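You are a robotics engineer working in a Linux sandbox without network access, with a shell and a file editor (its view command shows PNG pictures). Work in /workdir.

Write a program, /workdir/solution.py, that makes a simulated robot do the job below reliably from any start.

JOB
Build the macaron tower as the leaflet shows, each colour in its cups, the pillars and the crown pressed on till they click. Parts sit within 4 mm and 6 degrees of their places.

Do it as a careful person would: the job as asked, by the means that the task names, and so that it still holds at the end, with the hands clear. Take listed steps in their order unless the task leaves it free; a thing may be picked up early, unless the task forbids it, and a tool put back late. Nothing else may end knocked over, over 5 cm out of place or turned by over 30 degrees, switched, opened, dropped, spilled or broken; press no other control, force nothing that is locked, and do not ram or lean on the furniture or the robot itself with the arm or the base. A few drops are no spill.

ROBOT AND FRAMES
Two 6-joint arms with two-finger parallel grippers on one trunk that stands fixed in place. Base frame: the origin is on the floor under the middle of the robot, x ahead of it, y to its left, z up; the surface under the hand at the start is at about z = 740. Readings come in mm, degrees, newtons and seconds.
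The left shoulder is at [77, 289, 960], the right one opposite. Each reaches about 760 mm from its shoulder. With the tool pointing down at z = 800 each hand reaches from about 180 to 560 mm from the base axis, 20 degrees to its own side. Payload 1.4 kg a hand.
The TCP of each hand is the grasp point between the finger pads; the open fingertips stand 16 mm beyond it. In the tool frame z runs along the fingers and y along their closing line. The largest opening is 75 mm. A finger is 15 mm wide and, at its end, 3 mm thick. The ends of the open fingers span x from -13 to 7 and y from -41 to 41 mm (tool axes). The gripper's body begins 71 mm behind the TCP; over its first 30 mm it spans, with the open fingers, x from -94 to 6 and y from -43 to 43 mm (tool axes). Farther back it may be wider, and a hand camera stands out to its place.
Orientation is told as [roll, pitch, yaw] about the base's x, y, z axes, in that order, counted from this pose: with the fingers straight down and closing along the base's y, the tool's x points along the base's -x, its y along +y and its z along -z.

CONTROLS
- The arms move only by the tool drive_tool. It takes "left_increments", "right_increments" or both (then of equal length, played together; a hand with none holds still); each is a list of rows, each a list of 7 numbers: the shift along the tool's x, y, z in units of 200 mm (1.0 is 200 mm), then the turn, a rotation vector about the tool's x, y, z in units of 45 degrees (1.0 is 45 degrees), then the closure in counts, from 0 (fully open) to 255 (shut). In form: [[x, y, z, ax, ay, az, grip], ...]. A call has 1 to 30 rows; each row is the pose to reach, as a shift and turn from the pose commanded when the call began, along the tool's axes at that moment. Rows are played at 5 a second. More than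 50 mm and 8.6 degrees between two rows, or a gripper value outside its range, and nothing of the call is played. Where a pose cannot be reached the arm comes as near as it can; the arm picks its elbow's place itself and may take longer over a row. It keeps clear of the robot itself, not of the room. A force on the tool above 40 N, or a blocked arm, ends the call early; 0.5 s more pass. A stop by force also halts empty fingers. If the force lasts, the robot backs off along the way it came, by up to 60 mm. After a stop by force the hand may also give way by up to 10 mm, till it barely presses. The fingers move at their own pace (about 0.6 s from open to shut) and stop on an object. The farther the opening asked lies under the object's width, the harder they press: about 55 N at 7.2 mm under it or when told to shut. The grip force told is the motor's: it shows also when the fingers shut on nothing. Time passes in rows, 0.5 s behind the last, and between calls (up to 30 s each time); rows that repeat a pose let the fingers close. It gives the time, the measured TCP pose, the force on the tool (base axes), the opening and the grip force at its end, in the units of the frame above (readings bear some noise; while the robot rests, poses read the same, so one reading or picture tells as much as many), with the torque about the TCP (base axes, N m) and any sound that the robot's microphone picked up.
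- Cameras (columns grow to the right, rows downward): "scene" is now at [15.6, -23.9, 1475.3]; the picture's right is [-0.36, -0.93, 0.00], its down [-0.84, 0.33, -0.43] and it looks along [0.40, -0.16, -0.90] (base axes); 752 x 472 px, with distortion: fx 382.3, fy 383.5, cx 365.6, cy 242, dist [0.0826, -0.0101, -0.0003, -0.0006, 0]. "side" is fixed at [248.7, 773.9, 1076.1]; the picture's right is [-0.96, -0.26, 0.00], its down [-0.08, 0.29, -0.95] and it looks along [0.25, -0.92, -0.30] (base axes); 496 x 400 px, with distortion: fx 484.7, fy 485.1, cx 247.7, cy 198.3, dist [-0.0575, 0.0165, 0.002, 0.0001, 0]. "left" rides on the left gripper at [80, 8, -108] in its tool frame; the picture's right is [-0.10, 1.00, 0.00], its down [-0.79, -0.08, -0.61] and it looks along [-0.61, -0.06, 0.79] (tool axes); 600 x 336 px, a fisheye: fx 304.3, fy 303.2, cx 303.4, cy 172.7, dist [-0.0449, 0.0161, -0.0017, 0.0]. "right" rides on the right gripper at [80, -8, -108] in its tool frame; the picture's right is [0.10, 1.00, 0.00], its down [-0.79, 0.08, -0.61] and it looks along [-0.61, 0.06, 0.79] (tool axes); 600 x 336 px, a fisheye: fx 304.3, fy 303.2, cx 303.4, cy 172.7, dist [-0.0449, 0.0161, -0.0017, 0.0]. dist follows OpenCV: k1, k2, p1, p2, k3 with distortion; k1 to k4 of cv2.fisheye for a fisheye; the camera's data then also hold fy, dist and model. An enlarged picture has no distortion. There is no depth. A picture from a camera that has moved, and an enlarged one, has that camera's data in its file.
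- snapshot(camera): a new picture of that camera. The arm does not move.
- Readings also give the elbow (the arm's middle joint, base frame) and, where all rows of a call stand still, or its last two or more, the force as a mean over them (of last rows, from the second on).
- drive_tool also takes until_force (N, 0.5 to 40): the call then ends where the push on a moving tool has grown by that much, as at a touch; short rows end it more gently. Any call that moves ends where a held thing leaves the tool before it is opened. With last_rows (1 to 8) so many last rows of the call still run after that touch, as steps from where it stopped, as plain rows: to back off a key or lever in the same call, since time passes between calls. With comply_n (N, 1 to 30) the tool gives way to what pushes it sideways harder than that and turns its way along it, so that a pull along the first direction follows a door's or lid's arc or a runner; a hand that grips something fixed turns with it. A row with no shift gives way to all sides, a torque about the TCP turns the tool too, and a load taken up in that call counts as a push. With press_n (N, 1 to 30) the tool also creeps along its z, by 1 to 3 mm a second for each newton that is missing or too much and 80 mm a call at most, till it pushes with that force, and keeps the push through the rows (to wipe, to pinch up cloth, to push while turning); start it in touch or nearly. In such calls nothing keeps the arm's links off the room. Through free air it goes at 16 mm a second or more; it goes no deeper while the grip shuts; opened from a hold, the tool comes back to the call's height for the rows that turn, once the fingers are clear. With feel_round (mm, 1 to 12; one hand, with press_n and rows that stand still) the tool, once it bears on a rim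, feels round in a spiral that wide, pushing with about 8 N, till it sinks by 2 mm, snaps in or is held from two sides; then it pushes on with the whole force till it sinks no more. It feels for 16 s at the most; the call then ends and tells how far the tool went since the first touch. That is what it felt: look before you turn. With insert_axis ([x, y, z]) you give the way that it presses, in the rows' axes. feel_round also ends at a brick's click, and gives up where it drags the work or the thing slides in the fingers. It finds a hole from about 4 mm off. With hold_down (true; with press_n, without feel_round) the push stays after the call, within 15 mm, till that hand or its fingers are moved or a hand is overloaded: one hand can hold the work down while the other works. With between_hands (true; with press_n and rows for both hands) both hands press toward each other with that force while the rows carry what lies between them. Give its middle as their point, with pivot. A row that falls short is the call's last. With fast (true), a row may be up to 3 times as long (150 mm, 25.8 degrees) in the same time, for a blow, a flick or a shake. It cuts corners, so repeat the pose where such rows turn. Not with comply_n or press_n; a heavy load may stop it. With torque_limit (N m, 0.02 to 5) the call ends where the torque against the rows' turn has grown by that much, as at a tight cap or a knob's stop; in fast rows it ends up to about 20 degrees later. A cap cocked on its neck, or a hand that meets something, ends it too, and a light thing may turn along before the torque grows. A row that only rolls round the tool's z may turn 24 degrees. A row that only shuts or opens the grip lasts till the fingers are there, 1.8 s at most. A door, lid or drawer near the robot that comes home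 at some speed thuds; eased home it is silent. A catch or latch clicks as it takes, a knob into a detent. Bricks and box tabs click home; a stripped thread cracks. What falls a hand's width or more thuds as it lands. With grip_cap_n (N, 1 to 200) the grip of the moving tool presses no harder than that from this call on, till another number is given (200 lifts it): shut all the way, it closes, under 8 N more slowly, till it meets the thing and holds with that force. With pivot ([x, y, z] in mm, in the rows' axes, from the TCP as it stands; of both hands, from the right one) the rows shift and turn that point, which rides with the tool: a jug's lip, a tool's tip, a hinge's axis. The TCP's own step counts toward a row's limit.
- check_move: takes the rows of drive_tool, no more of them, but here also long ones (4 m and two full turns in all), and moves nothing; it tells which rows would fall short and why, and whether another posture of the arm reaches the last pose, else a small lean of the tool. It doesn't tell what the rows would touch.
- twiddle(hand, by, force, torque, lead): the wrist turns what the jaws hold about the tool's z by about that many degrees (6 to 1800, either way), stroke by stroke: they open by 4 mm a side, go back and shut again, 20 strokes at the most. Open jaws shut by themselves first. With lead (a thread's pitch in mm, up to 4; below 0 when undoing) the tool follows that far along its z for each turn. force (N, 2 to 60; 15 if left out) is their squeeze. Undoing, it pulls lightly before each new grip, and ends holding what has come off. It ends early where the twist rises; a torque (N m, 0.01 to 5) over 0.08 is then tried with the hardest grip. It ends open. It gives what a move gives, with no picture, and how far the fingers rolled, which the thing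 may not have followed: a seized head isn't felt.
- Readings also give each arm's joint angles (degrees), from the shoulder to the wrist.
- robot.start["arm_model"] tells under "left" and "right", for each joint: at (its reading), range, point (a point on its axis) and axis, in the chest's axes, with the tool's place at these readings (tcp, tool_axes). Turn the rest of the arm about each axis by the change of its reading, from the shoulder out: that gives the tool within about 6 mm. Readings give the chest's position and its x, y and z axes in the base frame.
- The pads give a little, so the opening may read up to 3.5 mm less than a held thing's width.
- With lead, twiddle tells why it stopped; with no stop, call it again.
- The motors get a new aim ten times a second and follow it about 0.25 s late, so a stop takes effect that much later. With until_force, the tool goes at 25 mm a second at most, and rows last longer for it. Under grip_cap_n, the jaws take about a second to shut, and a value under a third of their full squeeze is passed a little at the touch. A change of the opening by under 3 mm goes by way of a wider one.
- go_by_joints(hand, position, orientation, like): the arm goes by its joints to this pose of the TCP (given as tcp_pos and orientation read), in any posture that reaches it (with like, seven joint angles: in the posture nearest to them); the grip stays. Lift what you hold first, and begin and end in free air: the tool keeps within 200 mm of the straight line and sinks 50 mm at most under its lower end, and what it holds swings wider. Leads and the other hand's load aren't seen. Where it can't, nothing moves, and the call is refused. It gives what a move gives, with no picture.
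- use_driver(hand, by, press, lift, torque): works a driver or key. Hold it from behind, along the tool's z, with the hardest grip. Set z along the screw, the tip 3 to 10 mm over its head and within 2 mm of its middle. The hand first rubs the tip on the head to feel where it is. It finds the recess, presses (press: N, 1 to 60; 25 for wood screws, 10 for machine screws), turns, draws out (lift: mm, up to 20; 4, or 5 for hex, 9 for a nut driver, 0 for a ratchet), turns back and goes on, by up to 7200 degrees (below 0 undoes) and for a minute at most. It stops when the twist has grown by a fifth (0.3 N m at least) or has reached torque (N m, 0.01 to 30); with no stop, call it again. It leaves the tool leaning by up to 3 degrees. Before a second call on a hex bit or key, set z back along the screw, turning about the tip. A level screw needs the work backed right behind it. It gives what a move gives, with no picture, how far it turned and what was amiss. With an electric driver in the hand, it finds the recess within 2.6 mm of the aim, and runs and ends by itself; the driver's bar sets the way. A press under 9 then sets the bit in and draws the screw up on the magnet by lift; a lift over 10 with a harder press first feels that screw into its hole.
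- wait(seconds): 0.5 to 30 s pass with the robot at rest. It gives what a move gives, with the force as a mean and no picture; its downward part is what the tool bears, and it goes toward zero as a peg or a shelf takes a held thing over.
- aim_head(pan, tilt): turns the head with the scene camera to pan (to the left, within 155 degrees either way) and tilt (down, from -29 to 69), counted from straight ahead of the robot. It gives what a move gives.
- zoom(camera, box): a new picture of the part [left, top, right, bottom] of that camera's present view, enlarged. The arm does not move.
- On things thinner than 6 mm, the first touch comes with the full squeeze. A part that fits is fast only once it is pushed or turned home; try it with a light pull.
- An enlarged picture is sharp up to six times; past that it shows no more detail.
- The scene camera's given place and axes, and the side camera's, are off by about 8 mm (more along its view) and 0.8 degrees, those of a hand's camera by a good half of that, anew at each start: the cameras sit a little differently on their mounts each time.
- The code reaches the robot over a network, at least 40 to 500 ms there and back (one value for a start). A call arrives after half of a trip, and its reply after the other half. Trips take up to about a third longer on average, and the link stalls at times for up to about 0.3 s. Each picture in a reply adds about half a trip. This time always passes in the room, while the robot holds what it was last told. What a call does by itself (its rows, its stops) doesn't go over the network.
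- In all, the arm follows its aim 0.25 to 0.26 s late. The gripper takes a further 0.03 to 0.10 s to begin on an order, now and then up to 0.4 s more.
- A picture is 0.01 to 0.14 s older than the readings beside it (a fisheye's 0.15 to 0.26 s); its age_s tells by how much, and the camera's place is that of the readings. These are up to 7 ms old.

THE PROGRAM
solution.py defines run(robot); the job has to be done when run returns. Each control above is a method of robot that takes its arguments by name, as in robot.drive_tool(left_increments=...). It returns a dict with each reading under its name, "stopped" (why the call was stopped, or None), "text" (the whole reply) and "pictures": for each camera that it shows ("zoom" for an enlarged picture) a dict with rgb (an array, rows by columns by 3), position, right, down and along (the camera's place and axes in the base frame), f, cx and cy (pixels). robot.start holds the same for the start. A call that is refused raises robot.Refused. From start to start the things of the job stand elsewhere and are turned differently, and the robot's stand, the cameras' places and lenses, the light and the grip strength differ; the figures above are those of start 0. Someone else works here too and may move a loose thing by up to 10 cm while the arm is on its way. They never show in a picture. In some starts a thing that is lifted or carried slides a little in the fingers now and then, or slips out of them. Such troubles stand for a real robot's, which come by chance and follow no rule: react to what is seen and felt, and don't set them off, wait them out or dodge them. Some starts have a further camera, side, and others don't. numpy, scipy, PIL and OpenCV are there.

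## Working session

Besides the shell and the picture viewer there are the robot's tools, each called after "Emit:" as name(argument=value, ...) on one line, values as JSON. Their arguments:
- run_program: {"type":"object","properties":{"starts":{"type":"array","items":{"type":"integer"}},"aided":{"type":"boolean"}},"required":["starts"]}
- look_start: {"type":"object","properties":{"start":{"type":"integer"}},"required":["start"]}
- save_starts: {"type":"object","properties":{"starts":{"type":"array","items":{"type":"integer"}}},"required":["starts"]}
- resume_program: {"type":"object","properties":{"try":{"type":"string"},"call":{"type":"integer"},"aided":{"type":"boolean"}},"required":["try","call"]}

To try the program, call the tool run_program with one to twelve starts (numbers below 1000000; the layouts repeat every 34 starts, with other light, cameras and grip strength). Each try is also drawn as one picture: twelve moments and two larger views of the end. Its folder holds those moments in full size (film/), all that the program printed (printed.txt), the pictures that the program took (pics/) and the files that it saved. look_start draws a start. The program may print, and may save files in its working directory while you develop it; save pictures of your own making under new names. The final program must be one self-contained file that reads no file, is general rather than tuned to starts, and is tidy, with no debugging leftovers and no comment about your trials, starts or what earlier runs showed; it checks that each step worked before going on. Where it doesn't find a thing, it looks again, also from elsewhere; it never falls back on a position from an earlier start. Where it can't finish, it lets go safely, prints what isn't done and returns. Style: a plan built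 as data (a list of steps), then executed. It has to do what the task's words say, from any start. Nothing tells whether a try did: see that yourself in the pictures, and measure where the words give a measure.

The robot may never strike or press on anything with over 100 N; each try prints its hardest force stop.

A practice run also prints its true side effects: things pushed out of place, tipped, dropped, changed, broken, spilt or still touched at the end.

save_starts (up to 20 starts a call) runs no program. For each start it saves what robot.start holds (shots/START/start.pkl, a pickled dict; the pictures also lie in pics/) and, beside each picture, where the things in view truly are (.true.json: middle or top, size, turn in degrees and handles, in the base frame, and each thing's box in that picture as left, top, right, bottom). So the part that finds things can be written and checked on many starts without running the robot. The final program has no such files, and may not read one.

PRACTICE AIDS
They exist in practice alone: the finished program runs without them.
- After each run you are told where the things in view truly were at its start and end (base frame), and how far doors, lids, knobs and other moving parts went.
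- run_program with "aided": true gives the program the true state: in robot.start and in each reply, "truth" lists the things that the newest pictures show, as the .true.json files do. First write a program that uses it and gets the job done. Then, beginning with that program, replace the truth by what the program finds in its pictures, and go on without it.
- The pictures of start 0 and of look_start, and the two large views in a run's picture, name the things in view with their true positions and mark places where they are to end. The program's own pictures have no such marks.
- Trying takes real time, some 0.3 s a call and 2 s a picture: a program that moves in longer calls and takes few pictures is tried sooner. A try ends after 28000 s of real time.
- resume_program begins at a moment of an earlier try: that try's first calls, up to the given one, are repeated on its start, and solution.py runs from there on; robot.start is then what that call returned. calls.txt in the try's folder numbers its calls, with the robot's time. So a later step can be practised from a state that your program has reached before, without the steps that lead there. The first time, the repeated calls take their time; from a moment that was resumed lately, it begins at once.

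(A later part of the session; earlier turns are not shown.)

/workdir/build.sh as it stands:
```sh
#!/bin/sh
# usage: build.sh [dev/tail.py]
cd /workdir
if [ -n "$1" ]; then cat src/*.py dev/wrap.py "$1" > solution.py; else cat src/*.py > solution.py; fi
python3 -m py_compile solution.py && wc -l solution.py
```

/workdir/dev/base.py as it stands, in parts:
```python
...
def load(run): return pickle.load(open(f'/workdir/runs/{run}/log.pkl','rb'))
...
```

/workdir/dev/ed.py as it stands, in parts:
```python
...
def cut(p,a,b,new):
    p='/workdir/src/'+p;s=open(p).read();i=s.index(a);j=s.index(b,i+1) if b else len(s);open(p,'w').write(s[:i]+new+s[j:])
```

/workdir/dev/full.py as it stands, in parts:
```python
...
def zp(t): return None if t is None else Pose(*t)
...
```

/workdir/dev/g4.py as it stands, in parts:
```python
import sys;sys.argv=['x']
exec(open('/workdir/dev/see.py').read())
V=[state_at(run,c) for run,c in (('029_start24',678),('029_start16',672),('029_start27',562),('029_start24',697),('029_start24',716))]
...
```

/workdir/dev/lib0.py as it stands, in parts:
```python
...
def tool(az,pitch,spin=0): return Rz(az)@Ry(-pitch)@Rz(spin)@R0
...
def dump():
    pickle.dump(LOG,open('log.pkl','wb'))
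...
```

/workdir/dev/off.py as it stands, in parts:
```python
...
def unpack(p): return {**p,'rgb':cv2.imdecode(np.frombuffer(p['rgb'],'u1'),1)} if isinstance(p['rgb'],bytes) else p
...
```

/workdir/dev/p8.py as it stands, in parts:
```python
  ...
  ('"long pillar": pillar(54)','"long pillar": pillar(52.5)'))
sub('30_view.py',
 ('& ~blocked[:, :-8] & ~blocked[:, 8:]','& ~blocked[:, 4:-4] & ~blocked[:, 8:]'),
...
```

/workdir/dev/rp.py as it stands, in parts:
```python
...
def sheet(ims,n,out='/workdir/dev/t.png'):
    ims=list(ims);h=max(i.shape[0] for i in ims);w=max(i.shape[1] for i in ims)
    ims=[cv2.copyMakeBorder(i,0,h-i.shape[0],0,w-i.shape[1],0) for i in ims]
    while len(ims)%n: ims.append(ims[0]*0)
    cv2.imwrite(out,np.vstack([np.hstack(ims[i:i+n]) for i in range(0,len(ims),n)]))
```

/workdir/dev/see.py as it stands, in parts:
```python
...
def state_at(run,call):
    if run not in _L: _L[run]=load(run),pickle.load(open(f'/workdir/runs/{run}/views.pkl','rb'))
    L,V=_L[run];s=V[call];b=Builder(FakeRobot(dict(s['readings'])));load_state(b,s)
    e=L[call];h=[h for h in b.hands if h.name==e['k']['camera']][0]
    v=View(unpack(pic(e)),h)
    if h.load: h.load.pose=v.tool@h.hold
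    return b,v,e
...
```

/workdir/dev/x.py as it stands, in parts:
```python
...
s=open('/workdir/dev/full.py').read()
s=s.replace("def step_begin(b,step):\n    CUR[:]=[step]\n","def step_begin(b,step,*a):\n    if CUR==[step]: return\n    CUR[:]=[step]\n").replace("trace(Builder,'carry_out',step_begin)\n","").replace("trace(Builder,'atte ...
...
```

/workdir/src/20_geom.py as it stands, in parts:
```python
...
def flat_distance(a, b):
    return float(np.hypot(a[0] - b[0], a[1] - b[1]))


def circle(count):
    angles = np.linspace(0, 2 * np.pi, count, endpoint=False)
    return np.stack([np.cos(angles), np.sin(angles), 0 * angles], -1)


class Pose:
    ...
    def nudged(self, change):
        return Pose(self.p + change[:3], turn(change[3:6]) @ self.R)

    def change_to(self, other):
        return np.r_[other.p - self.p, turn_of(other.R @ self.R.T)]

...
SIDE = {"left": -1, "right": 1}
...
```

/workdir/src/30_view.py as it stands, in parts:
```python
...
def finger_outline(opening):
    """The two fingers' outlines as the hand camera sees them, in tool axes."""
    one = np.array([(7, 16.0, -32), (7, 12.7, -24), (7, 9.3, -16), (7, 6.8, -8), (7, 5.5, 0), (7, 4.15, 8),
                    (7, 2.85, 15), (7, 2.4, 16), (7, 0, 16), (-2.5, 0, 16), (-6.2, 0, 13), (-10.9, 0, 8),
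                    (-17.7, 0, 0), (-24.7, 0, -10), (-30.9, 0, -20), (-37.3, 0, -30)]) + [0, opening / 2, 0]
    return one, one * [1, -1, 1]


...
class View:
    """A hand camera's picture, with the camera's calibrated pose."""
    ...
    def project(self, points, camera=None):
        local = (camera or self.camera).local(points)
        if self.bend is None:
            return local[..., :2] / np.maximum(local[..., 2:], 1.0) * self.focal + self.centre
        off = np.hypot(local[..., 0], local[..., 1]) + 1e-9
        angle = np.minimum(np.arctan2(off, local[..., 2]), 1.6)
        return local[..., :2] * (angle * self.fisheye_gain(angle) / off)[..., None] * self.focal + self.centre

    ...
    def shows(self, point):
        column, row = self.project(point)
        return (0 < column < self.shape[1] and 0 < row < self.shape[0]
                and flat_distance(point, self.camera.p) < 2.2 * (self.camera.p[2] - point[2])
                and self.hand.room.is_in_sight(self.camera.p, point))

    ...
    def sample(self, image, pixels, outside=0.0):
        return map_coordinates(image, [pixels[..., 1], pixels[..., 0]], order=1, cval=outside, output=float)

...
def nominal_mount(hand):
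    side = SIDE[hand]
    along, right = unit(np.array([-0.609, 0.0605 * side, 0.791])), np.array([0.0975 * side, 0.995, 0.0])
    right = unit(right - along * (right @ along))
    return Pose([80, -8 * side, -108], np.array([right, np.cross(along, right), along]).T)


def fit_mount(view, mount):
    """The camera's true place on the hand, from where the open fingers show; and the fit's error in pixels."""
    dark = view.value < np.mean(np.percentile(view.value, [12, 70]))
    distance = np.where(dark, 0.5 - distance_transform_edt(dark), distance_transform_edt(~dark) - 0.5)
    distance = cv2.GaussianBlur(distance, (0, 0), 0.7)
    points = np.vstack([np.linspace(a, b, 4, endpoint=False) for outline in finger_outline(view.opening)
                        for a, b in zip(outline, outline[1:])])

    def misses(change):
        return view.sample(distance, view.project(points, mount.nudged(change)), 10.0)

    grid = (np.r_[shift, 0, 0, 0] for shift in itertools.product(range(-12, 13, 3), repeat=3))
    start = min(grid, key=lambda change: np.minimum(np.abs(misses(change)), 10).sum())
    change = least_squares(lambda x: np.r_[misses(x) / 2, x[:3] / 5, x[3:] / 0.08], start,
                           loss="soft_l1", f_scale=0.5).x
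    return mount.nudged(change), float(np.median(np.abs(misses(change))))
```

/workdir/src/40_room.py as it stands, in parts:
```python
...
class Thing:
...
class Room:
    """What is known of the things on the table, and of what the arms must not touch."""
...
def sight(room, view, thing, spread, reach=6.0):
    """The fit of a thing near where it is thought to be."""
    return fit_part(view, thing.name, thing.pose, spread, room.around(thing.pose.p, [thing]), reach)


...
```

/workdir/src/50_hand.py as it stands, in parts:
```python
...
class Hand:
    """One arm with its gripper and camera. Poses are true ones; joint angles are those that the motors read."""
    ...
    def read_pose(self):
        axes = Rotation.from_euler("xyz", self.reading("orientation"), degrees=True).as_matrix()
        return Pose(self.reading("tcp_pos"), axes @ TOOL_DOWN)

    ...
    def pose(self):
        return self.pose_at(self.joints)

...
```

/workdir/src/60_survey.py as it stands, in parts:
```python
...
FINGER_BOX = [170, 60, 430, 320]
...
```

```bash
cd /workdir && cat dev/see.py; cat dev/wrap.py; cat dev/ed.py; python3 - <<'E'
import pickle
L=pickle.load(open('runs/031_start5/log.pkl','rb'))
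for i in range(203,242):
    e=L[i]; r=e['r']
    t=[x for x in (r.get('truth') or []) if 'yel' in str(x.get('name'))]
    print(i,e.get('name') or e.get('n') or list(e.keys()), r.get('left_grip_width'), r.get('left_tcp_pos'), [(x['name'],x.get('middle') or x.get('top')) for x in t if (x.get('middle') or x.get('top'))[0]>600])
E
```

```text
# usage: see.py RUN call [call...]  : pictures of a try with the model drawn in
exec(open('/workdir/dev/off.py').read())
src=open('/workdir/dev/full.py').read();exec(src[src.index('def pz'):src.index('STATES={}')])
class FakeRobot:
    def __init__(s,start): s.start=start
_L={}
def state_at(run,call):
    if run not in _L: _L[run]=load(run),pickle.load(open(f'/workdir/runs/{run}/views.pkl','rb'))
    L,V=_L[run];s=V[call];b=Builder(FakeRobot(dict(s['readings'])));load_state(b,s)
    e=L[call];h=[h for h in b.hands if h.name==e['k']['camera']][0]
    v=View(unpack(pic(e)),h)
    if h.load: h.load.pose=v.tool@h.hold
    return b,v,e
def annotated(run,call,k=1.5):
    b,v,e=state_at(run,call)
    im=cv2.resize(v.rgb[...,::-1].clip(0,255).astype('u1'),None,fx=k,fy=k,interpolation=cv2.INTER_CUBIC)
    for t in b.room.things:
        if v.camera.local(t.pose.p)[2]>0:
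            for u in (v.project(t.pose.at(outline_of(v,t.name,t.pose)[0]))+.5)*k-.5:
                if abs(u).max()<3000: cv2.circle(im,(int(u[0]*8),int(u[1]*8)),6,(0,0,255),-1,cv2.LINE_AA,3)
    r=b.room;sq=np.array([(1,1),(1,-1),(-1,-1),(-1,1),(1,1)])
    for P,half,z in ((r.tray,TRAY_HALF,TRAY_RIM),(r.table,r.table_half,0)):
        if P is not None:
            pts=P.at(np.c_[np.vstack([np.linspace(a,c,40) for a,c in zip(sq,sq[1:])])*half,np.full(160,z)])
            for u in (v.project(pts)+.5)*k-.5:
                if abs(u).max()<3000: cv2.circle(im,(int(u[0]*8),int(u[1]*8)),8,(0,200,0),-1,cv2.LINE_AA,3)
    cv2.putText(im,f'{run} {call}',(5,18),0,.55,(0,255,255),1);return im
if __name__=='__main__' and len(sys.argv)>2:
    ims=[];run=None
    for a in sys.argv[1:]:
        if '_' in a: run=a
        else: ims.append(annotated(run,int(a),1.25))
    sheet(ims,min(2,len(ims)))


# ---- dev wrapper: logs replies, can replay an earlier try
import pickle, time, traceback, json, glob, os
np.set_printoptions(precision=1, suppress=True, linewidth=200)
class Rec:
    def __init__(s, robot, replay=None, upto=10**9):
        s.robot = robot; s.log = []; s.old = []; s.Refused = getattr(robot, 'Refused', type('R', (Exception,), {})); s.upto = upto
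        if replay:
            s.old = pickle.load(open(f'/workdir/runs/{replay}/log.pkl', 'rb')); s.start = s.old[0]['r']
        else: s.start = robot.start
        s.log.append(dict(c='start', r=s.pack(s.start))); s.t0 = time.time(); s.inrobot = 0; s.truth = s.start.get('truth')
    def pack(s, r):
        r = dict(r); r['pictures'] = {k: {**p, 'rgb': p['rgb'] if isinstance(p['rgb'], bytes) else cv2.imencode('.png', p['rgb'])[1].tobytes()} for k, p in (r.get('pictures') or {}).items()}; return r
    def __getattr__(s, c):
        def f(**k):
            n = len(s.log); t = time.time()
            if n < len(s.old) and n <= s.upto:
                assert s.old[n]['c'] == c, (n, c, s.old[n]['c'])
                s.log.append(s.old[n]); r = dict(s.old[n]['r'])
                r['pictures'] = {a: {**p, 'rgb': cv2.imdecode(np.frombuffer(p['rgb'], 'u1'), 1)} for a, p in r['pictures'].items()}
            else:
                if s.robot is None: raise SystemExit('replay over')
                r = getattr(s.robot, c)(**k); s.log.append(dict(c=c, k=k, r=s.pack(r)))
            s.inrobot += time.time() - t
            if r.get('truth'): s.truth = r['truth']
            return r
        return f
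    def save(s):
        pickle.dump(s.log, open('log.pkl', 'wb')); print('calls', len(s.log), 'wall %.0f in robot %.0f' % (time.time() - s.t0, s.inrobot))
REC = None
def note(*a): print(f'[{len(REC.log)-1 if REC else 0}]', *a, file=NOTES, flush=True)
import sys
NOTES = sys.stdout
def setup(robot):
    room, readings = Room(), dict(robot.start)
    hands = {name: Hand(robot, name, readings, room) for name in SIDE}
    hands['left'].other, hands['right'].other = hands['right'], hands['left']
    return room, hands
def wrapped(main, replay=None, upto=10**9):
    def run(robot):
        global REC, NOTES
        REC = Rec(robot, replay, upto); NOTES = open('notes.txt', 'w')
        try: main(REC)
        except Exception as e: traceback.print_exc(file=NOTES); NOTES.flush(); print('EXC',repr(e))
        finally: REC.save()
    return run

def sub(p,*pairs):
    p='/workdir/src/'+p;s=open(p).read()
    for a,b in pairs:
        assert a in s,(p,a)
        s=s.replace(a,b)
    open(p,'w').write(s)
def cut(p,a,b,new):
    p='/workdir/src/'+p;s=open(p).read();i=s.index(a);j=s.index(b,i+1) if b else len(s);open(p,'w').write(s[:i]+new+s[j:])Traceback (most recent call last):
  File "<stdin>", line 6, in <module>
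TypeError: 'NoneType' object is not subscriptable
```

```bash
cd /workdir && python3 - <<'E'
import pickle
L=pickle.load(open('runs/031_start5/log.pkl','rb'))
print(L[207]['r']['truth'][:2])
for i in range(203,242):
    e=L[i]; r=e['r']
    t=[x for x in (r.get('truth') or []) if 'yel' in str(x.get('name'))]
    print(i,e['c'], r.get('left_grip_width'), r.get('left_tcp_pos'), [[v for k,v in x.items() if k in('centre','center','middle','pos','position')] for x in t])
E
python3 dev/see.py 031_start5 207 218 227 235
```

```text
[{'name': 'tower base', 'centre': [421.0, -289.0, 762.0], 'size': [198.0, 198.0, 44.0], 'yaw': -96.0, 'tilt': 0, 'foot_top_z': [740.0, 784.0]}, {'name': 'large tier', 'centre': [349.0, -557.0, 751.0], 'size': [160.0, 160.0, 22.0], 'yaw': -73.0, 'tilt': 0, 'foot_top_z': [740.0, 762.0]}]
203 snapshot None None [[[638.0, 200.0, 753.0]], [[475.0, -329.0, 771.0]], [[428.0, -221.0, 771.0]]]
204 zoom None None [[[638.0, 200.0, 753.0]], [[475.0, -329.0, 771.0]], [[428.0, -221.0, 771.0]]]
205 drive_tool 54.8 [245.8, 467.2, 1017.3] [[[638.0, 200.0, 753.0]], [[475.0, -329.0, 771.0]], [[428.0, -221.0, 771.0]]]
206 drive_tool 54.8 [616.2, 211.3, 827.9] [[[638.0, 200.0, 753.0]], [[475.0, -329.0, 771.0]], [[428.0, -221.0, 771.0]]]
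207 snapshot None None [[[638.0, 200.0, 753.0]], [[475.0, -329.0, 771.0]], [[428.0, -221.0, 771.0]]]
208 drive_tool 54.8 [610.1, 207.6, 789.3] [[[638.0, 200.0, 753.0]], [[475.0, -329.0, 771.0]], [[428.0, -221.0, 771.0]]]
209 drive_tool 54.8 [611.9, 206.5, 789.5] [[[638.0, 200.0, 753.0]], [[475.0, -329.0, 771.0]], [[428.0, -221.0, 771.0]]]
210 drive_tool 54.8 [611.5, 206.2, 780.8] [[[638.0, 200.0, 753.0]], [[475.0, -329.0, 771.0]], [[428.0, -221.0, 771.0]]]
211 drive_tool 54.8 [613.3, 206.4, 793.1] [[[638.0, 200.0, 753.0]], [[475.0, -329.0, 771.0]], [[428.0, -221.0, 771.0]]]
212 drive_tool 54.8 [612.0, 206.8, 780.0] [[[638.0, 200.0, 753.0]], [[475.0, -329.0, 771.0]], [[428.0, -221.0, 771.0]]]
213 drive_tool 0.0 [608.5, 207.9, 776.4] [[[640.0, 203.0, 753.0]], [[475.0, -329.0, 771.0]], [[428.0, -221.0, 771.0]]]
214 drive_tool 39.8 [605.8, 207.8, 772.5] [[[640.0, 203.0, 753.0]], [[475.0, -329.0, 771.0]], [[428.0, -221.0, 771.0]]]
215 drive_tool 39.8 [604.9, 207.7, 819.9] [[[640.0, 203.0, 753.0]], [[475.0, -329.0, 771.0]], [[428.0, -221.0, 771.0]]]
216 drive_tool 55.1 [604.7, 207.3, 818.5] [[[640.0, 203.0, 753.0]], [[475.0, -329.0, 771.0]], [[428.0, -221.0, 771.0]]]
217 drive_tool 55.1 [618.2, 218.6, 823.6] [[[640.0, 203.0, 753.0]], [[475.0, -329.0, 771.0]], [[428.0, -221.0, 771.0]]]
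218 snapshot None None [[[640.0, 203.0, 753.0]], [[475.0, -329.0, 771.0]], [[428.0, -221.0, 771.0]]]
219 drive_tool 55.1 [620.4, 225.3, 786.2] [[[640.0, 203.0, 753.0]], [[475.0, -329.0, 771.0]], [[428.0, -221.0, 771.0]]]
220 drive_tool 55.1 [620.1, 225.6, 785.9] [[[640.0, 203.0, 753.0]], [[475.0, -329.0, 771.0]], [[428.0, -221.0, 771.0]]]
221 drive_tool 55.1 [621.2, 225.1, 788.2] [[[640.0, 203.0, 753.0]], [[475.0, -329.0, 771.0]], [[428.0, -221.0, 771.0]]]
222 drive_tool 55.1 [621.6, 226.6, 780.0] [[[640.0, 203.0, 753.0]], [[475.0, -329.0, 771.0]], [[428.0, -221.0, 771.0]]]
223 drive_tool 0.0 [619.4, 225.3, 777.0] [[[643.0, 205.0, 753.0]], [[475.0, -329.0, 771.0]], [[428.0, -221.0, 771.0]]]
224 drive_tool 39.9 [619.8, 224.5, 776.7] [[[645.0, 204.0, 753.0]], [[475.0, -329.0, 771.0]], [[428.0, -221.0, 771.0]]]
225 drive_tool 39.9 [619.1, 225.0, 821.7] [[[645.0, 204.0, 753.0]], [[475.0, -329.0, 771.0]], [[428.0, -221.0, 771.0]]]
226 drive_tool 54.8 [619.9, 225.0, 821.9] [[[645.0, 204.0, 753.0]], [[475.0, -329.0, 771.0]], [[428.0, -221.0, 771.0]]]
227 snapshot None None [[[645.0, 204.0, 753.0]], [[475.0, -329.0, 771.0]], [[428.0, -221.0, 771.0]]]
228 drive_tool 54.8 [615.3, 197.9, 824.7] [[[645.0, 204.0, 753.0]], [[475.0, -329.0, 771.0]], [[428.0, -221.0, 771.0]]]
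229 drive_tool 54.8 [616.2, 200.0, 786.6] [[[645.0, 204.0, 753.0]], [[475.0, -329.0, 771.0]], [[428.0, -221.0, 771.0]]]
230 drive_tool 54.8 [615.5, 198.0, 777.1] [[[645.0, 204.0, 753.0]], [[475.0, -329.0, 771.0]], [[428.0, -221.0, 771.0]]]
231 drive_tool 0.0 [615.1, 198.1, 775.7] [[[645.0, 210.0, 753.0]], [[475.0, -329.0, 771.0]], [[428.0, -221.0, 771.0]]]
232 drive_tool 40.2 [615.9, 198.0, 775.2] [[[647.0, 208.0, 753.0]], [[475.0, -329.0, 771.0]], [[428.0, -221.0, 771.0]]]
233 drive_tool 40.2 [615.7, 197.8, 822.3] [[[647.0, 208.0, 753.0]], [[475.0, -329.0, 771.0]], [[428.0, -221.0, 771.0]]]
234 drive_tool 54.9 [615.9, 198.1, 823.4] [[[647.0, 208.0, 753.0]], [[475.0, -329.0, 771.0]], [[428.0, -221.0, 771.0]]]
235 snapshot None None [[[647.0, 208.0, 753.0]], [[475.0, -329.0, 771.0]], [[428.0, -221.0, 771.0]]]
236 drive_tool 54.9 [618.5, 215.6, 817.4] [[[647.0, 208.0, 753.0]], [[475.0, -329.0, 771.0]], [[428.0, -221.0, 771.0]]]
237 drive_tool 54.9 [617.8, 216.6, 780.6] [[[647.0, 208.0, 753.0]], [[475.0, -329.0, 771.0]], [[428.0, -221.0, 771.0]]]
238 drive_tool 54.9 [619.1, 215.8, 771.4] [[[647.0, 208.0, 753.0]], [[475.0, -329.0, 771.0]], [[428.0, -221.0, 771.0]]]
239 drive_tool 0.0 [619.8, 215.4, 772.4] [[[655.0, 213.0, 753.0]], [[475.0, -329.0, 771.0]], [[428.0, -221.0, 771.0]]]
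240 drive_tool 40.3 [620.7, 215.1, 772.9] [[[655.0, 213.0, 753.0]], [[475.0, -329.0, 771.0]], [[428.0, -221.0, 771.0]]]
241 drive_tool 40.3 [620.0, 214.9, 817.9] [[[655.0, 213.0, 753.0]], [[475.0, -329.0, 771.0]], [[428.0, -221.0, 771.0]]]
```

View /workdir/dev/t.png

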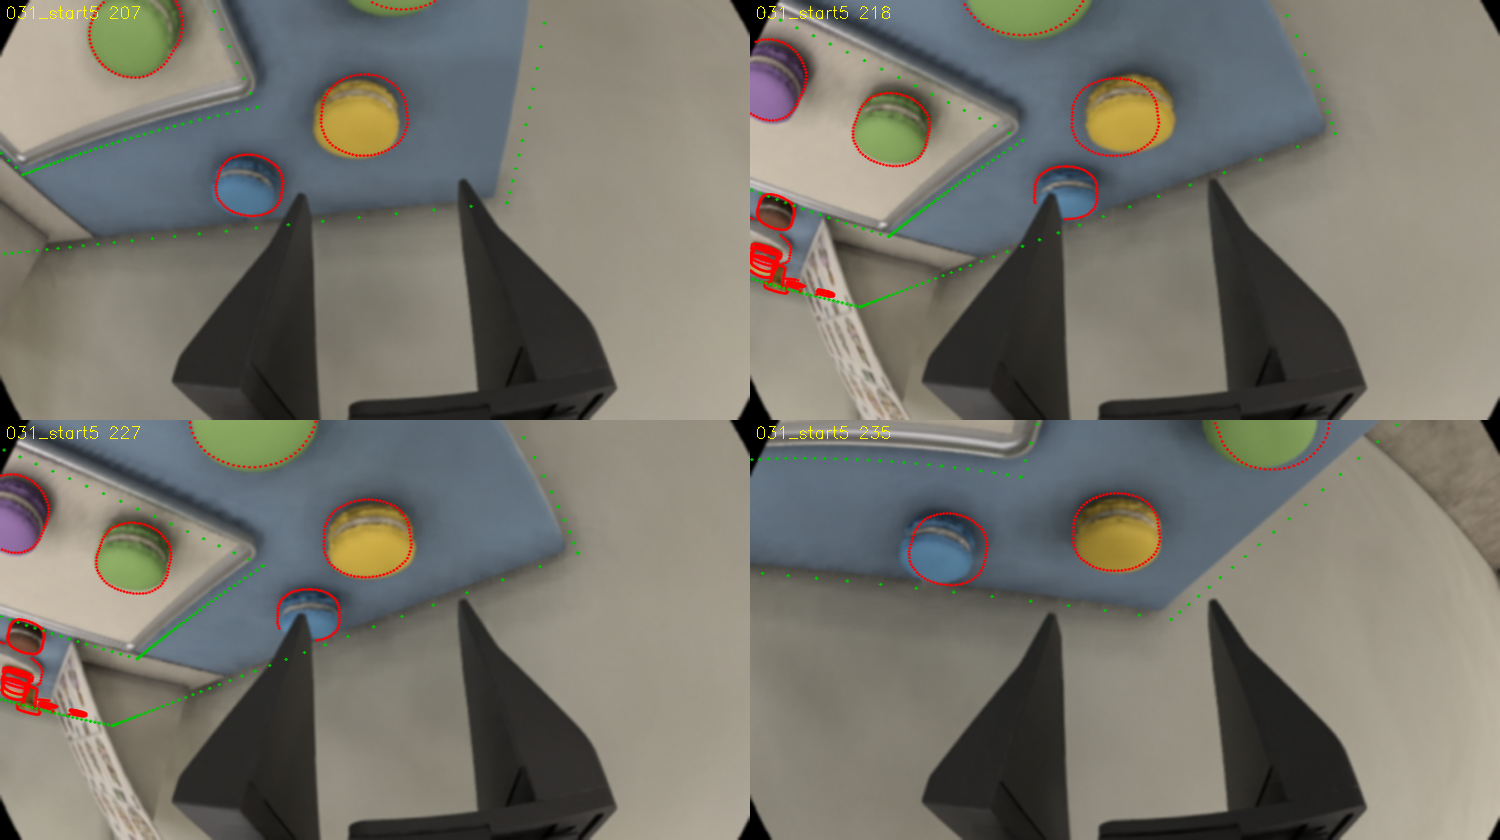

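```bash
cd /workdir && cat > dev/y1.py <<'E'
import sys;sys.argv=sys.argv[:1]
exec(open('/workdir/dev/see.py').read())
run='031_start5'
for c in (207,218,227,235):
    b,v,e=state_at(run,c)
    print(c,'tool',v.tool.p,'read',v.hand.read_pose.p)
    for t in b.room.things:
        if v.shows(t.pose.p) and not t.built and flat_distance(t.pose.p,v.tool.p)<200:
            f=sight(b.room,v,t,[15,15,30,1,1,1],8.0)
            f2=sight(b.room,v,Thing(t.name,f.pose),[15,15,30,1,1,1],4.0) if 0 else f
            print('   ',t.name,t.pose.p,f.pose.p,'%.2f %d'%(f.share,f.count))
print(v.hand.errors, v.hand.mount.p, nominal_mount('left').change_to(v.hand.mount))
print([(x['name'],x['centre'],x['size']) for x in e['r']['truth']])
E
python3 dev/y1.py; sed -n 50,125p runs/031_start5/notes.txt | grep -v "settled\|jaw" | cut -c1-140
```

```text
207 tool [624.84 222.6  809.91] read [616.2 211.3 827.9]
    yellow [621.74 222.33 739.33] [625.49 217.99 737.9 ] 1.00 72
    green [545.91 134.76 743.23] [545.99 132.51 742.07] 0.98 52
    blue [666.88 145.47 739.81] [673.05 138.46 736.21] 0.99 71
218 tool [619.69 220.76 807.41] read [618.2 218.6 823.6]
    yellow [625.02 218.06 738.41] [627.36 225.15 738.45] 1.00 72
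    green [545.91 134.76 743.23] [545.71 135.55 742.38] 1.00 72
    purple [470.56 129.84 743.63] [470.83 125.11 742.61] 0.92 44
    blue [666.88 145.47 739.81] [673.92 141.77 737.2 ] 0.93 53
227 tool [621.02 226.9  805.91] read [619.9 225.  821.9]
    yellow [627.43 225.1  738.39] [631.34 224.57 737.76] 1.00 72
    green [545.91 134.76 743.23] [544.84 134.   741.73] 1.00 72
    purple [470.56 129.84 743.63] [469.92 123.01 741.79] 0.93 40
    blue [666.88 145.47 739.81] [673.27 139.81 736.54] 0.86 50
235 tool [627.06 221.3  809.05] read [615.9 198.1 823.4]
    yellow [631.05 224.73 738.01] [634.85 227.53 736.45] 1.00 72
    blue [666.88 145.47 739.81] [673.02 138.59 736.42] 1.00 72
[ -1.28  -0.62   0.65   0.87   1.86   1.22  -0.     0.74   0.63   0.04  -0.28   0.    -3.51   1.01  -3.92 -15.27  -7.7   12.58] [  93.15   13.09 -118.41] [ 13.15   5.09 -10.41  -0.53  -0.     0.08]
[('tower base', [421.0, -289.0, 762.0], [198.0, 198.0, 44.0]), ('large tier', [349.0, -557.0, 751.0], [160.0, 160.0, 22.0]), ('small tier', [581.0, -644.0, 751.0], [140.0, 140.0, 22.0]), ('pink display macaron', [414.0, -356.0, 771.0], [41.0, 40.0, 26.0]), ('yellow display macaron', [647.0, 208.0, 753.0], [41.0, 40.0, 26.0]), ('pink display macaron', [483.0, -261.0, 771.0], [41.0, 40.0, 26.0]), ('yellow display macaron', [475.0, -329.0, 771.0], [41.0, 40.0, 26.0]), ('pink display macaron', [367.0, -248.0, 771.0], [41.0, 40.0, 26.0]), ('yellow display macaron', [428.0, -221.0, 771.0], [41.0, 40.0, 26.0]), ('green display macaron', [557.0, 225.0, 753.0], [41.0, 40.0, 26.0]), ('brown display macaron', [495.0, -107.0, 753.0], [41.0, 40.0, 26.0]), ('green display macaron', [555.0, 118.0, 757.0], [41.0, 40.0, 26.0]), ('brown display macaron', [399.0, -130.0, 753.0], [41.0, 40.0, 26.0]), ('purple display macaron',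 [371.0, 218.0, 753.0], [41.0, 40.0, 26.0]), ('purple display macaron', [481.0, 112.0, 757.0], [41.0, 40.0, 26.0]), ('purple display macaron', [333.0, -114.0, 753.0], [41.0, 40.0, 26.0])]
[105] STEP 3 ('fill', 'yellow', 'base', 180) t 235.9
[105]  take yellow [586.1  -7.6 742. ] left lean 49 cost 23.2 -> [327.  48. 744.]
[110]   located yellow [ 3.7 -3.8  1.8  0.9]
[114]   touch [ -5.5   1.2 -14.2   0.3   1.2  -0.1] F [ 3.  -1.8 -0.9]
[116]   touch [ 3.4 -2.  -0.1 -0.2 -0.8  0. ] F [-4.9  0.5  1.3]
[118]   touch [ 0.8 -1.8 -0.3 -0.3 -0.3 -0.2] F [-0.7  0.2  0.6]
[119]   !! TROUBLE in take : the fingers did not close on the yellow
[121]  take yellow [589.8 -11.4 743.8] right lean 49 cost 15.4 -> [327.  20. 744.]
[125]   located yellow [-2.8 -1.6 -0.7  0.3]
[128]   touch [ 0.2 -0.8 -0.4 -0.1  0.2  0. ] F [-3.  -1.4  1. ]
[130]   held w 39.7 off [0.3 0.1 0.1]
[133]   load [-1.1  0.3 -0.7  0.1  1.  -0.2]
[135]   touch [ 3.8  3.9  5.2  1.1 -0.6 -0.2] F [-1.3 -0.7  2.6]
[137]  take yellow [332.7  26.1 747.8] right lean 0 cost 0.3 -> [ 428.8 -206.8  760.3]
[139]   located yellow [-2.6 -2.3 -0.  -0.1]
[142]   touch [ 0.4 -0.2 -0.7  0.1 -0.1 -0.2] F [0.3 0.9 0.7]
[144]   held w 40.0 off [-0.6 -0.2 -0.2]
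[147]   load [-0.2  0.4 -0.7  0.1 -0.7  0. ]
[147]   tower base [ 0.3 -1.2 -0.4 -0.2] z0 1.9 twist 0.0 
[149]   touch [ 0.6  0.2  1.7  0.1 -0.3 -0.2] F [0.5 0.2 0.6]
[153]   tower base [-0.3  1.3  0.2  0.3] z0 2.1 twist 0.0 
[154]   VERDICT yellow [ 0.9  0.5 -0. ] 0.97 30
[154] STEP 4 ('fill', 'pink', 'base', 240) t 343.1
[154]  take pink [565.8  75.8 742.8] left lean 30 cost 10.2 -> [ 367.6 -236.6  760.1]
[158]   located pink [-0.8 -4.4 -0.5  0.3]
[162]   touch [ 2.  -1.5  0.6 -0.  -0.5 -0.1] F [-0.4 -0.5  0.9]
[164]   touch [ 0.6  1.5 -2.1 -0.1 -0.   0.3] F [ 1.2 -0.1  1.9]
[165]   !! TROUBLE in take : the fingers did not close on the pink
[167]  take pink [565.   71.4 742.3] left lean 30 cost 10.9 -> [ 367.6 -236.6  760.1]
[169]   located pink [ 6.8  3.6  0.2 -0.3]
[172]   touch [ 2.2  0.2  2.  -0.1 -0.3  0. ] F [ 0.3 -0.5  1.3]
[174]   touch [ 2.8  0.3  2.6 -0.2 -0.5  0.3] F [ 0.6 -0.2  0.2]
[180]   touch [ 1.  -1.8  0.3 -0.2 -0.5 -0.2] F [-2.2  1.5  0.3]
[181]   !! TROUBLE in take : the fingers did not close on the pink
[183]  take pink [571.8  75.1 742.4] left lean 30 cost 12.1 -> [ 367.6 -236.6  760.1]
[186]   MOVED pink [571.8  75.1 742.4] [517.9  36.7 743.7]
[186]   located pink [-53.8 -38.4   1.1   2.2]
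[186]   !! TROUBLE in take : the pink has been moved
[186]  take pink [518.   36.7 743.6] right lean 30 cost 5.4 -> [ 367.6 -236.6  760.1]
[189]   located pink [-0.2  4.4  0.4  0.5]
[191]   touch [-0.3 -0.1  0.  -0.3 -0.1  0.1] F [-3.2 -1.8  1. ]
[193]   held w 39.7 off [ 0.6  0.4 -0.2]
[196]   load [-0.9  0.2 -0.5  0.1  0.7 -0.2]
[196]   tower base [ 0.4 -1.6 -1.3 -0.2] z0 0.8 twist 0.0 
[199]   touch [-0.6  0.1 -0.  -0.1 -0.1  0.2] F [0.6 0.5 1. ]
[203]   tower base [0.4 0.3 0.3 0. ] z0 1.1 twist 0.0 
[204]   VERDICT pink [1.8 0.8 0.2] 0.97 70
```

```bash
cd /workdir && cat dev/off.py | head -40; cat > dev/y2.py <<'E'
import sys,glob;sys.argv=sys.argv[:1]
exec(open('/workdir/dev/see.py').read())
for run in sorted(glob.glob('/workdir/runs/03[01]_*')):
    V=pickle.load(open(run+'/views.pkl','rb'));s=V[max(V)]
    print(os.path.basename(run),*[(n,nominal_mount(n).change_to(zp(h['mount']))[:3].round(1).tolist(),h['errors'][15:].round(1).tolist()) for n,h in s['hands'].items()])
E
python3 dev/y2.py
```

```text
exec(open('/workdir/dev/rp.py').read())
def unpack(p): return {**p,'rgb':cv2.imdecode(np.frombuffer(p['rgb'],'u1'),1)} if isinstance(p['rgb'],bytes) else p
def offline(run,last=None):
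    """Runs the survey's computations on the pictures of a logged try."""
    L=load(run);rd=dict(L[0]['r']);room=Room();H={h:Hand(None,h,rd,room) for h in SIDE};H['left'].other,H['right'].other=H['right'],H['left']
    views=[];shots=[];S=[];seen=set()
    for i,e in enumerate(L[1:],1):
        rd.update({k:v for k,v in e['r'].items() if k.startswith(('left_','right_'))})
        if e['c'] in('zoom','snapshot'):
            h=e['k']['camera'];hand=H[h];v=View(unpack(list(e['r']['pictures'].values())[0]),hand);v.call=i
            if e['k'].get('box')==FINGER_BOX and h not in seen: hand.mount,err=fit_mount(v,hand.mount)
            elif e['c']=='snapshot' and (last is None or i<=last):
                if h not in seen: hand.cast=colour_cast(v);seen.add(h)
                views.append(v);f=sight_base(v)
                if f:
                    if not room.things: room.things.append(Thing('base',Pose([*f.pose.p[:2],TABLE],about_z(f.pose.yaw))))
                    S.append((v,room.things[0],f));calibrate(room,S,views) if sum(s[0].hand is hand for s in S) in(1,5) else 0
            else: shots.append(v)
    calibrate(room,S,views)
    map_out(room,views);S=list(sightings_of(room,views))
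    for v in shots: v.place()
    return room,H,views,shots,S
def versus(room,s):
    T=truth(s);P=[(min((t for t in room.things if t.name==n),key=lambda t:flat_distance(t.pose.p,p.p)).pose.p,p.p,n) for n,p in T if room.all(n)]
    A,B=np.array([p[0] for p in P]),np.array([p[1] for p in P])
    x=least_squares(lambda x:((A-A.mean(0))@about_z(x[2]).T+A.mean(0)+[x[0],x[1],0]-B)[:,:2].ravel(),np.zeros(3),loss='soft_l1')
    return x.x,x.fun.reshape(-1,2),[p[2] for p in P]
030_start11 ('right', [6.4, -0.7, -4.0], [-0.5, -0.1, -4.2]) ('left', [-1.0, 1.3, -0.3], [-1.7, 1.8, -2.4])
030_start12 ('right', [1.9, 1.3, 3.4], [-1.5, 0.4, -3.1]) ('left', [0.9, 3.0, 5.2], [-0.1, 2.6, 1.3])
030_start21 ('right', [-4.7, 4.7, 5.2], [-4.7, 1.3, -4.0]) ('left', [-4.0, -1.9, -0.6], [-1.1, 0.4, 0.1])
030_start23 ('right', [2.7, -2.3, -2.9], [-1.1, -1.3, -1.7]) ('left', [-6.8, -0.1, 2.5], [-1.1, 2.1, -2.9])
030_start29 ('right', [-5.8, -0.3, -1.6], [-2.4, 1.0, -3.3]) ('left', [0.5, -1.4, -7.5], [-0.3, 2.6, -1.6])
030_start3 ('right', [5.7, -3.6, -1.6], [0.6, -0.1, -2.9]) ('left', [4.1, -0.9, -1.2], [-0.3, 1.1, -0.3])
030_start5 ('right', [0.7, 0.5, 4.2], [-2.3, 1.7, 0.3]) ('left', [21.5, 11.0, -24.6], [-9.2, -1.8, 2.6])
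030_start6 ('right', [-7.7, 4.2, 3.4], [0.1, 1.8, -1.5]) ('left', [-1.8, -2.6, 6.9], [0.8, 1.0, -1.5])
031_start10 ('right', [-2.4, -0.8, 3.2], [-2.2, 0.1, -3.0]) ('left', [1.7, -1.4, 0.6], [-1.9, 1.7, -0.1])
031_start13 ('right', [10.8, -1.1, -1.4], [-1.0, -1.9, -1.2]) ('left', [0.2, 5.0, 8.9], [-0.2, 1.7, -1.3])
031_start14 ('right', [2.9, -2.0, -1.2], [-0.9, 1.2, -1.4]) ('left', [2.0, -0.2, 4.4], [0.3, 2.2, 0.0])
031_start15 ('right', [-1.3, -2.7, -6.7], [-2.1, -0.0, -4.8]) ('left', [-5.7, 0.4, 5.3], [-0.8, -0.6, -0.5])
031_start17 ('right', [4.3, 1.1, -0.1], [-0.4, -0.9, -4.8]) ('left', [0.7, 4.0, -1.3], [-2.1, 1.8, -1.0])
031_start23 ('right', [2.7, -2.3, -2.9], [-1.1, -1.4, -1.4]) ('left', [-6.8, -0.1, 2.5], [-1.4, 2.2, -2.9])
031_start29 ('right', [-5.8, -0.3, -1.7], [-2.6, 0.9, -3.1]) ('left', [0.5, -1.4, -7.4], [-0.1, 2.3, -2.1])
031_start4 ('right', [1.5, 1.3, -3.1], [0.3, 0.3, -2.2]) ('left', [-3.7, 4.3, 4.5], [-0.2, 0.4, -1.1])
031_start5 ('right', [0.7, 0.6, 4.3], [-0.6, 0.9, -2.9]) ('left', [13.2, 5.1, -10.4], [-15.3, -7.7, 12.6])
031_start7 ('right', [-2.8, 1.8, 6.9], [-0.4, -0.1, -1.9]) ('left', [4.4, 4.6, 1.1], [0.9, 1.4, 0.8])
031_start8 ('right', [2.8, -0.4, 2.9], [0.2, 1.8, -7.2]) ('left', [2.4, 0.7, 2.6], [-0.4, 1.7, 0.9])
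031_start9 ('right', [-1.5, -2.0, -0.6], [-0.3, -0.1, -2.4]) ('left', [0.4, 5.5, 3.3], [-1.5, -0.0, 0.9])
```

```bash
cd /workdir && cat > dev/y3.py <<'E'
import sys,glob;A=sys.argv[1:];sys.argv=sys.argv[:1]
exec(open('/workdir/dev/see.py').read())
def finger_view(run,hand):
    L=load(run);rd=dict(L[0]['r']);room=Room()
    for i,e in enumerate(L[1:],1):
        rd.update({k:v for k,v in e['r'].items() if k.startswith(('left_','right_'))})
        if e['c']=='zoom' and e['k']['camera']==hand and e['k']['box']==FINGER_BOX:
            h=Hand(None,hand,rd,room);return View(unpack(pic(e)),h),h
if __name__=='__main__':
  ims=[]
  for a in A:
    run,hand=a.split(':');v,h=finger_view(run,hand);m,err=fit_mount(v,h.mount);print(a,h.mount.change_to(m),err,v.shape,np.percentile(v.value,[12,70]))
    im=v.rgb[...,::-1].clip(0,255).astype('u1').copy()
    pts=np.vstack([np.linspace(a,b,4,endpoint=False) for o in finger_outline(v.opening) for a,b in zip(o,o[1:])])
    for u in v.project(pts,m): cv2.circle(im,(int(u[0]*8),int(u[1]*8)),10,(0,0,255),-1,cv2.LINE_AA,3)
    ims.append(cv2.resize(im,(600,600)))
  sheet(ims,2)
E
python3 dev/y3.py 031_start5:left 031_start13:right
```

```text
031_start5:left [ 13.15   5.09 -10.41  -0.53  -0.     0.08] 1.8598272479654228 (600, 600) [ 35.23 138.49]
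031_start13:right [10.78 -1.05 -1.38  0.1   0.03  0.  ] 0.6599017755964698 (600, 600) [ 32.68 142.28]
```

View /workdir/dev/t.png

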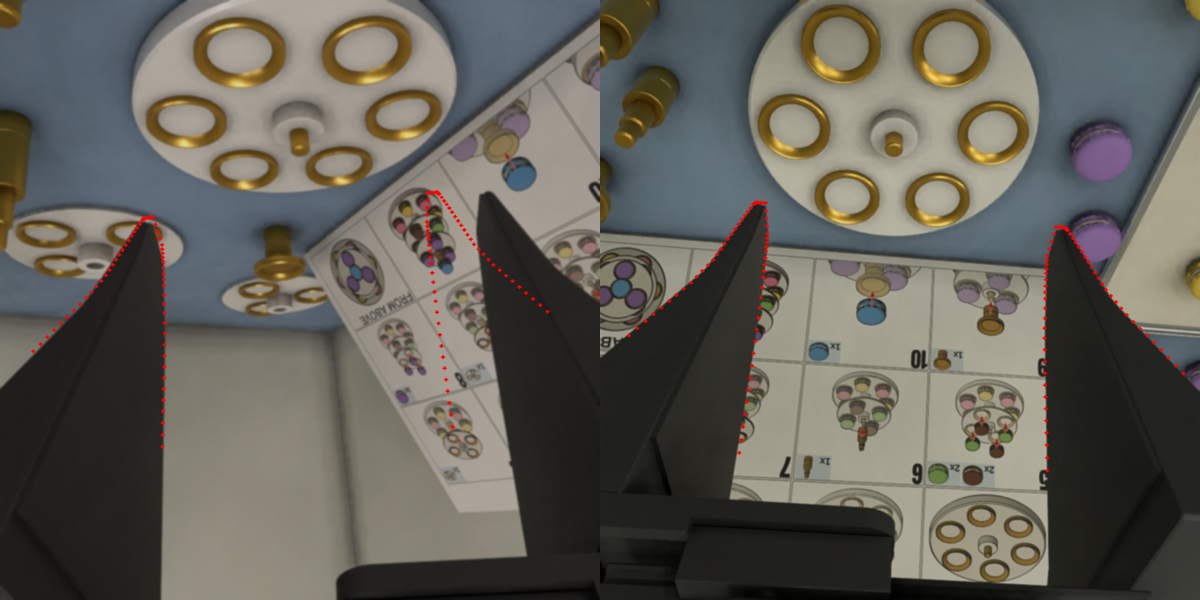

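```bash
cd /workdir && cat > dev/y4.py <<'E'
import sys,glob;sys.argv=sys.argv[:1]
exec(open('/workdir/dev/y3.py').read().split("if __name__")[0])
out={}
for run in sorted(glob.glob('/workdir/runs/0*')):
    run=os.path.basename(run)
    for hand in SIDE:
        key=(run.split('_')[1],hand)
        try: r=finger_view(run,hand)
        except Exception as e: r=None
        if r: 
            v,h=r;h.room=None;v.hand=None;out[(run,hand)]=(v.rgb.astype('u1'),{k:x for k,x in v.__dict__.items() if k in('opening','focal','centre','bend','shape')})
pickle.dump(out,open('/workdir/dev/fingers.pkl','wb'));print(len(out))
E
time python3 dev/y4.py
```

```text
112
real	0m10.006s
user	0m6.021s
sys	0m1.390s
```

```bash
cd /workdir && cat > dev/x.py <<'E'
from ed import *
cut('30_view.py','def fit_mount',None,'''def fit_mount(view, mount):
    """The camera's true place on the hand, from where the open fingers show; and the fit's error in pixels."""
    dark = (view.value < np.percentile(view.value, [12, 70]) @ [0.65, 0.35]).astype(np.uint8)
    dark = cv2.morphologyEx(dark, cv2.MORPH_OPEN, np.ones((5, 5), np.uint8))
    _, labels = cv2.connectedComponents(dark)
    dark = (dark > 0) & np.isin(labels, labels[-1])
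    distance = np.where(dark, 0.5 - distance_transform_edt(dark), distance_transform_edt(~dark) - 0.5)
    distance = cv2.GaussianBlur(distance, (0, 0), 0.7)
    points = np.vstack([np.linspace(a, b, 4, endpoint=False) for outline in finger_outline(view.opening)
                        for a, b in zip(outline, outline[1:])])

    def misses(change):
        return view.sample(distance, view.project(points, mount.nudged(change)), 10.0)

    grid = [np.r_[shift, 0, 0, 0] for shift in itertools.product(range(-15, 16, 3), repeat=3)]
    grid.sort(key=lambda change: np.minimum(np.abs(misses(change)), 15).sum())
    change = min((least_squares(lambda x: np.r_[misses(x) / 2, x[:3] / 5, x[3:] / 0.08], start, loss="soft_l1", f_scale=0.5)
                  for start in grid[:6]), key=lambda result: result.cost).x
    return mount.nudged(change), float(np.percentile(np.abs(misses(change)), 70))


''')
E
cp src/30_view.py /tmp/30_old.py; cd dev; python3 x.py; cd ..; ./build.sh dev/full.py; cat dev/rp.py | head; cat > dev/y5.py <<'E'
import sys,glob;sys.argv=sys.argv[:1]
exec(open('/workdir/dev/see.py').read())
new=fit_mount;s=open('/tmp/30_old.py').read();exec(s[s.index('def fit_mount'):]);old=fit_mount
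D=pickle.load(open('/workdir/dev/fingers.pkl','rb'));R=[]
for (run,hand),(rgb,d) in D.items():
    if run<'020': continue
    v=View.__new__(View);v.__dict__.update(d);v.rgb=rgb.astype('f4');m=nominal_mount(hand)
    a,ea=old(v,m);b,eb=new(v,m);d=a.change_to(b)[:3];R.append(np.r_[d,ea,eb])
    if np.linalg.norm(d)>.8 or eb>1.5: print(run,hand,m.change_to(a)[:3],m.change_to(b)[:3],'%.1f %.1f'%(ea,eb))
np.set_printoptions(precision=2);print(len(R),np.median(R,0),np.percentile(R,90,0))
E
time python3 dev/y5.py
```

```text
2120 solution.py
exec(open('/workdir/dev/base.py').read())
def replay(run,tail,upto=10**9):
    global REC
    g=globals();exec(open(tail).read(),g);REC=Rec(None,run,upto)
    try: return g['main'](REC)
    except (SystemExit,Trouble,AssertionError) as e:
        tb=e.__traceback__;L={}
        while tb:
            for k,v in tb.tb_frame.f_locals.items(): L.setdefault(k,v)
            tb=tb.tb_next
020_start0 right [-2.98 -0.16  1.37] [-3.2  -0.04  2.49] 0.5 1.0
020_start1 right [ 0.59 -0.5  -6.23] [ 0.44 -0.46 -5.39] 0.4 0.7
022_start0 right [-2.98 -0.14  1.43] [-3.31 -0.11  2.92] 0.5 1.2
030_start21 left [-3.98 -1.88 -0.64] [-3.97 -1.89  0.54] 0.6 0.7
030_start5 left [ 21.55  10.96 -24.61] [ 0.   -1.65 12.02] 1.7 0.9
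031_start5 left [ 13.15   5.07 -10.43] [ 0.   -1.66 12.  ] 1.9 0.8
031_start9 right [-1.48 -2.1  -0.5 ] [-1.58 -1.02  0.74] 0.6 1.0
95 [-0.07 -0.01  0.46  0.5   0.74] [-0.    0.1   0.7   0.63  0.91]
real	0m20.761s
user	0m19.872s
sys	0m1.075s
```

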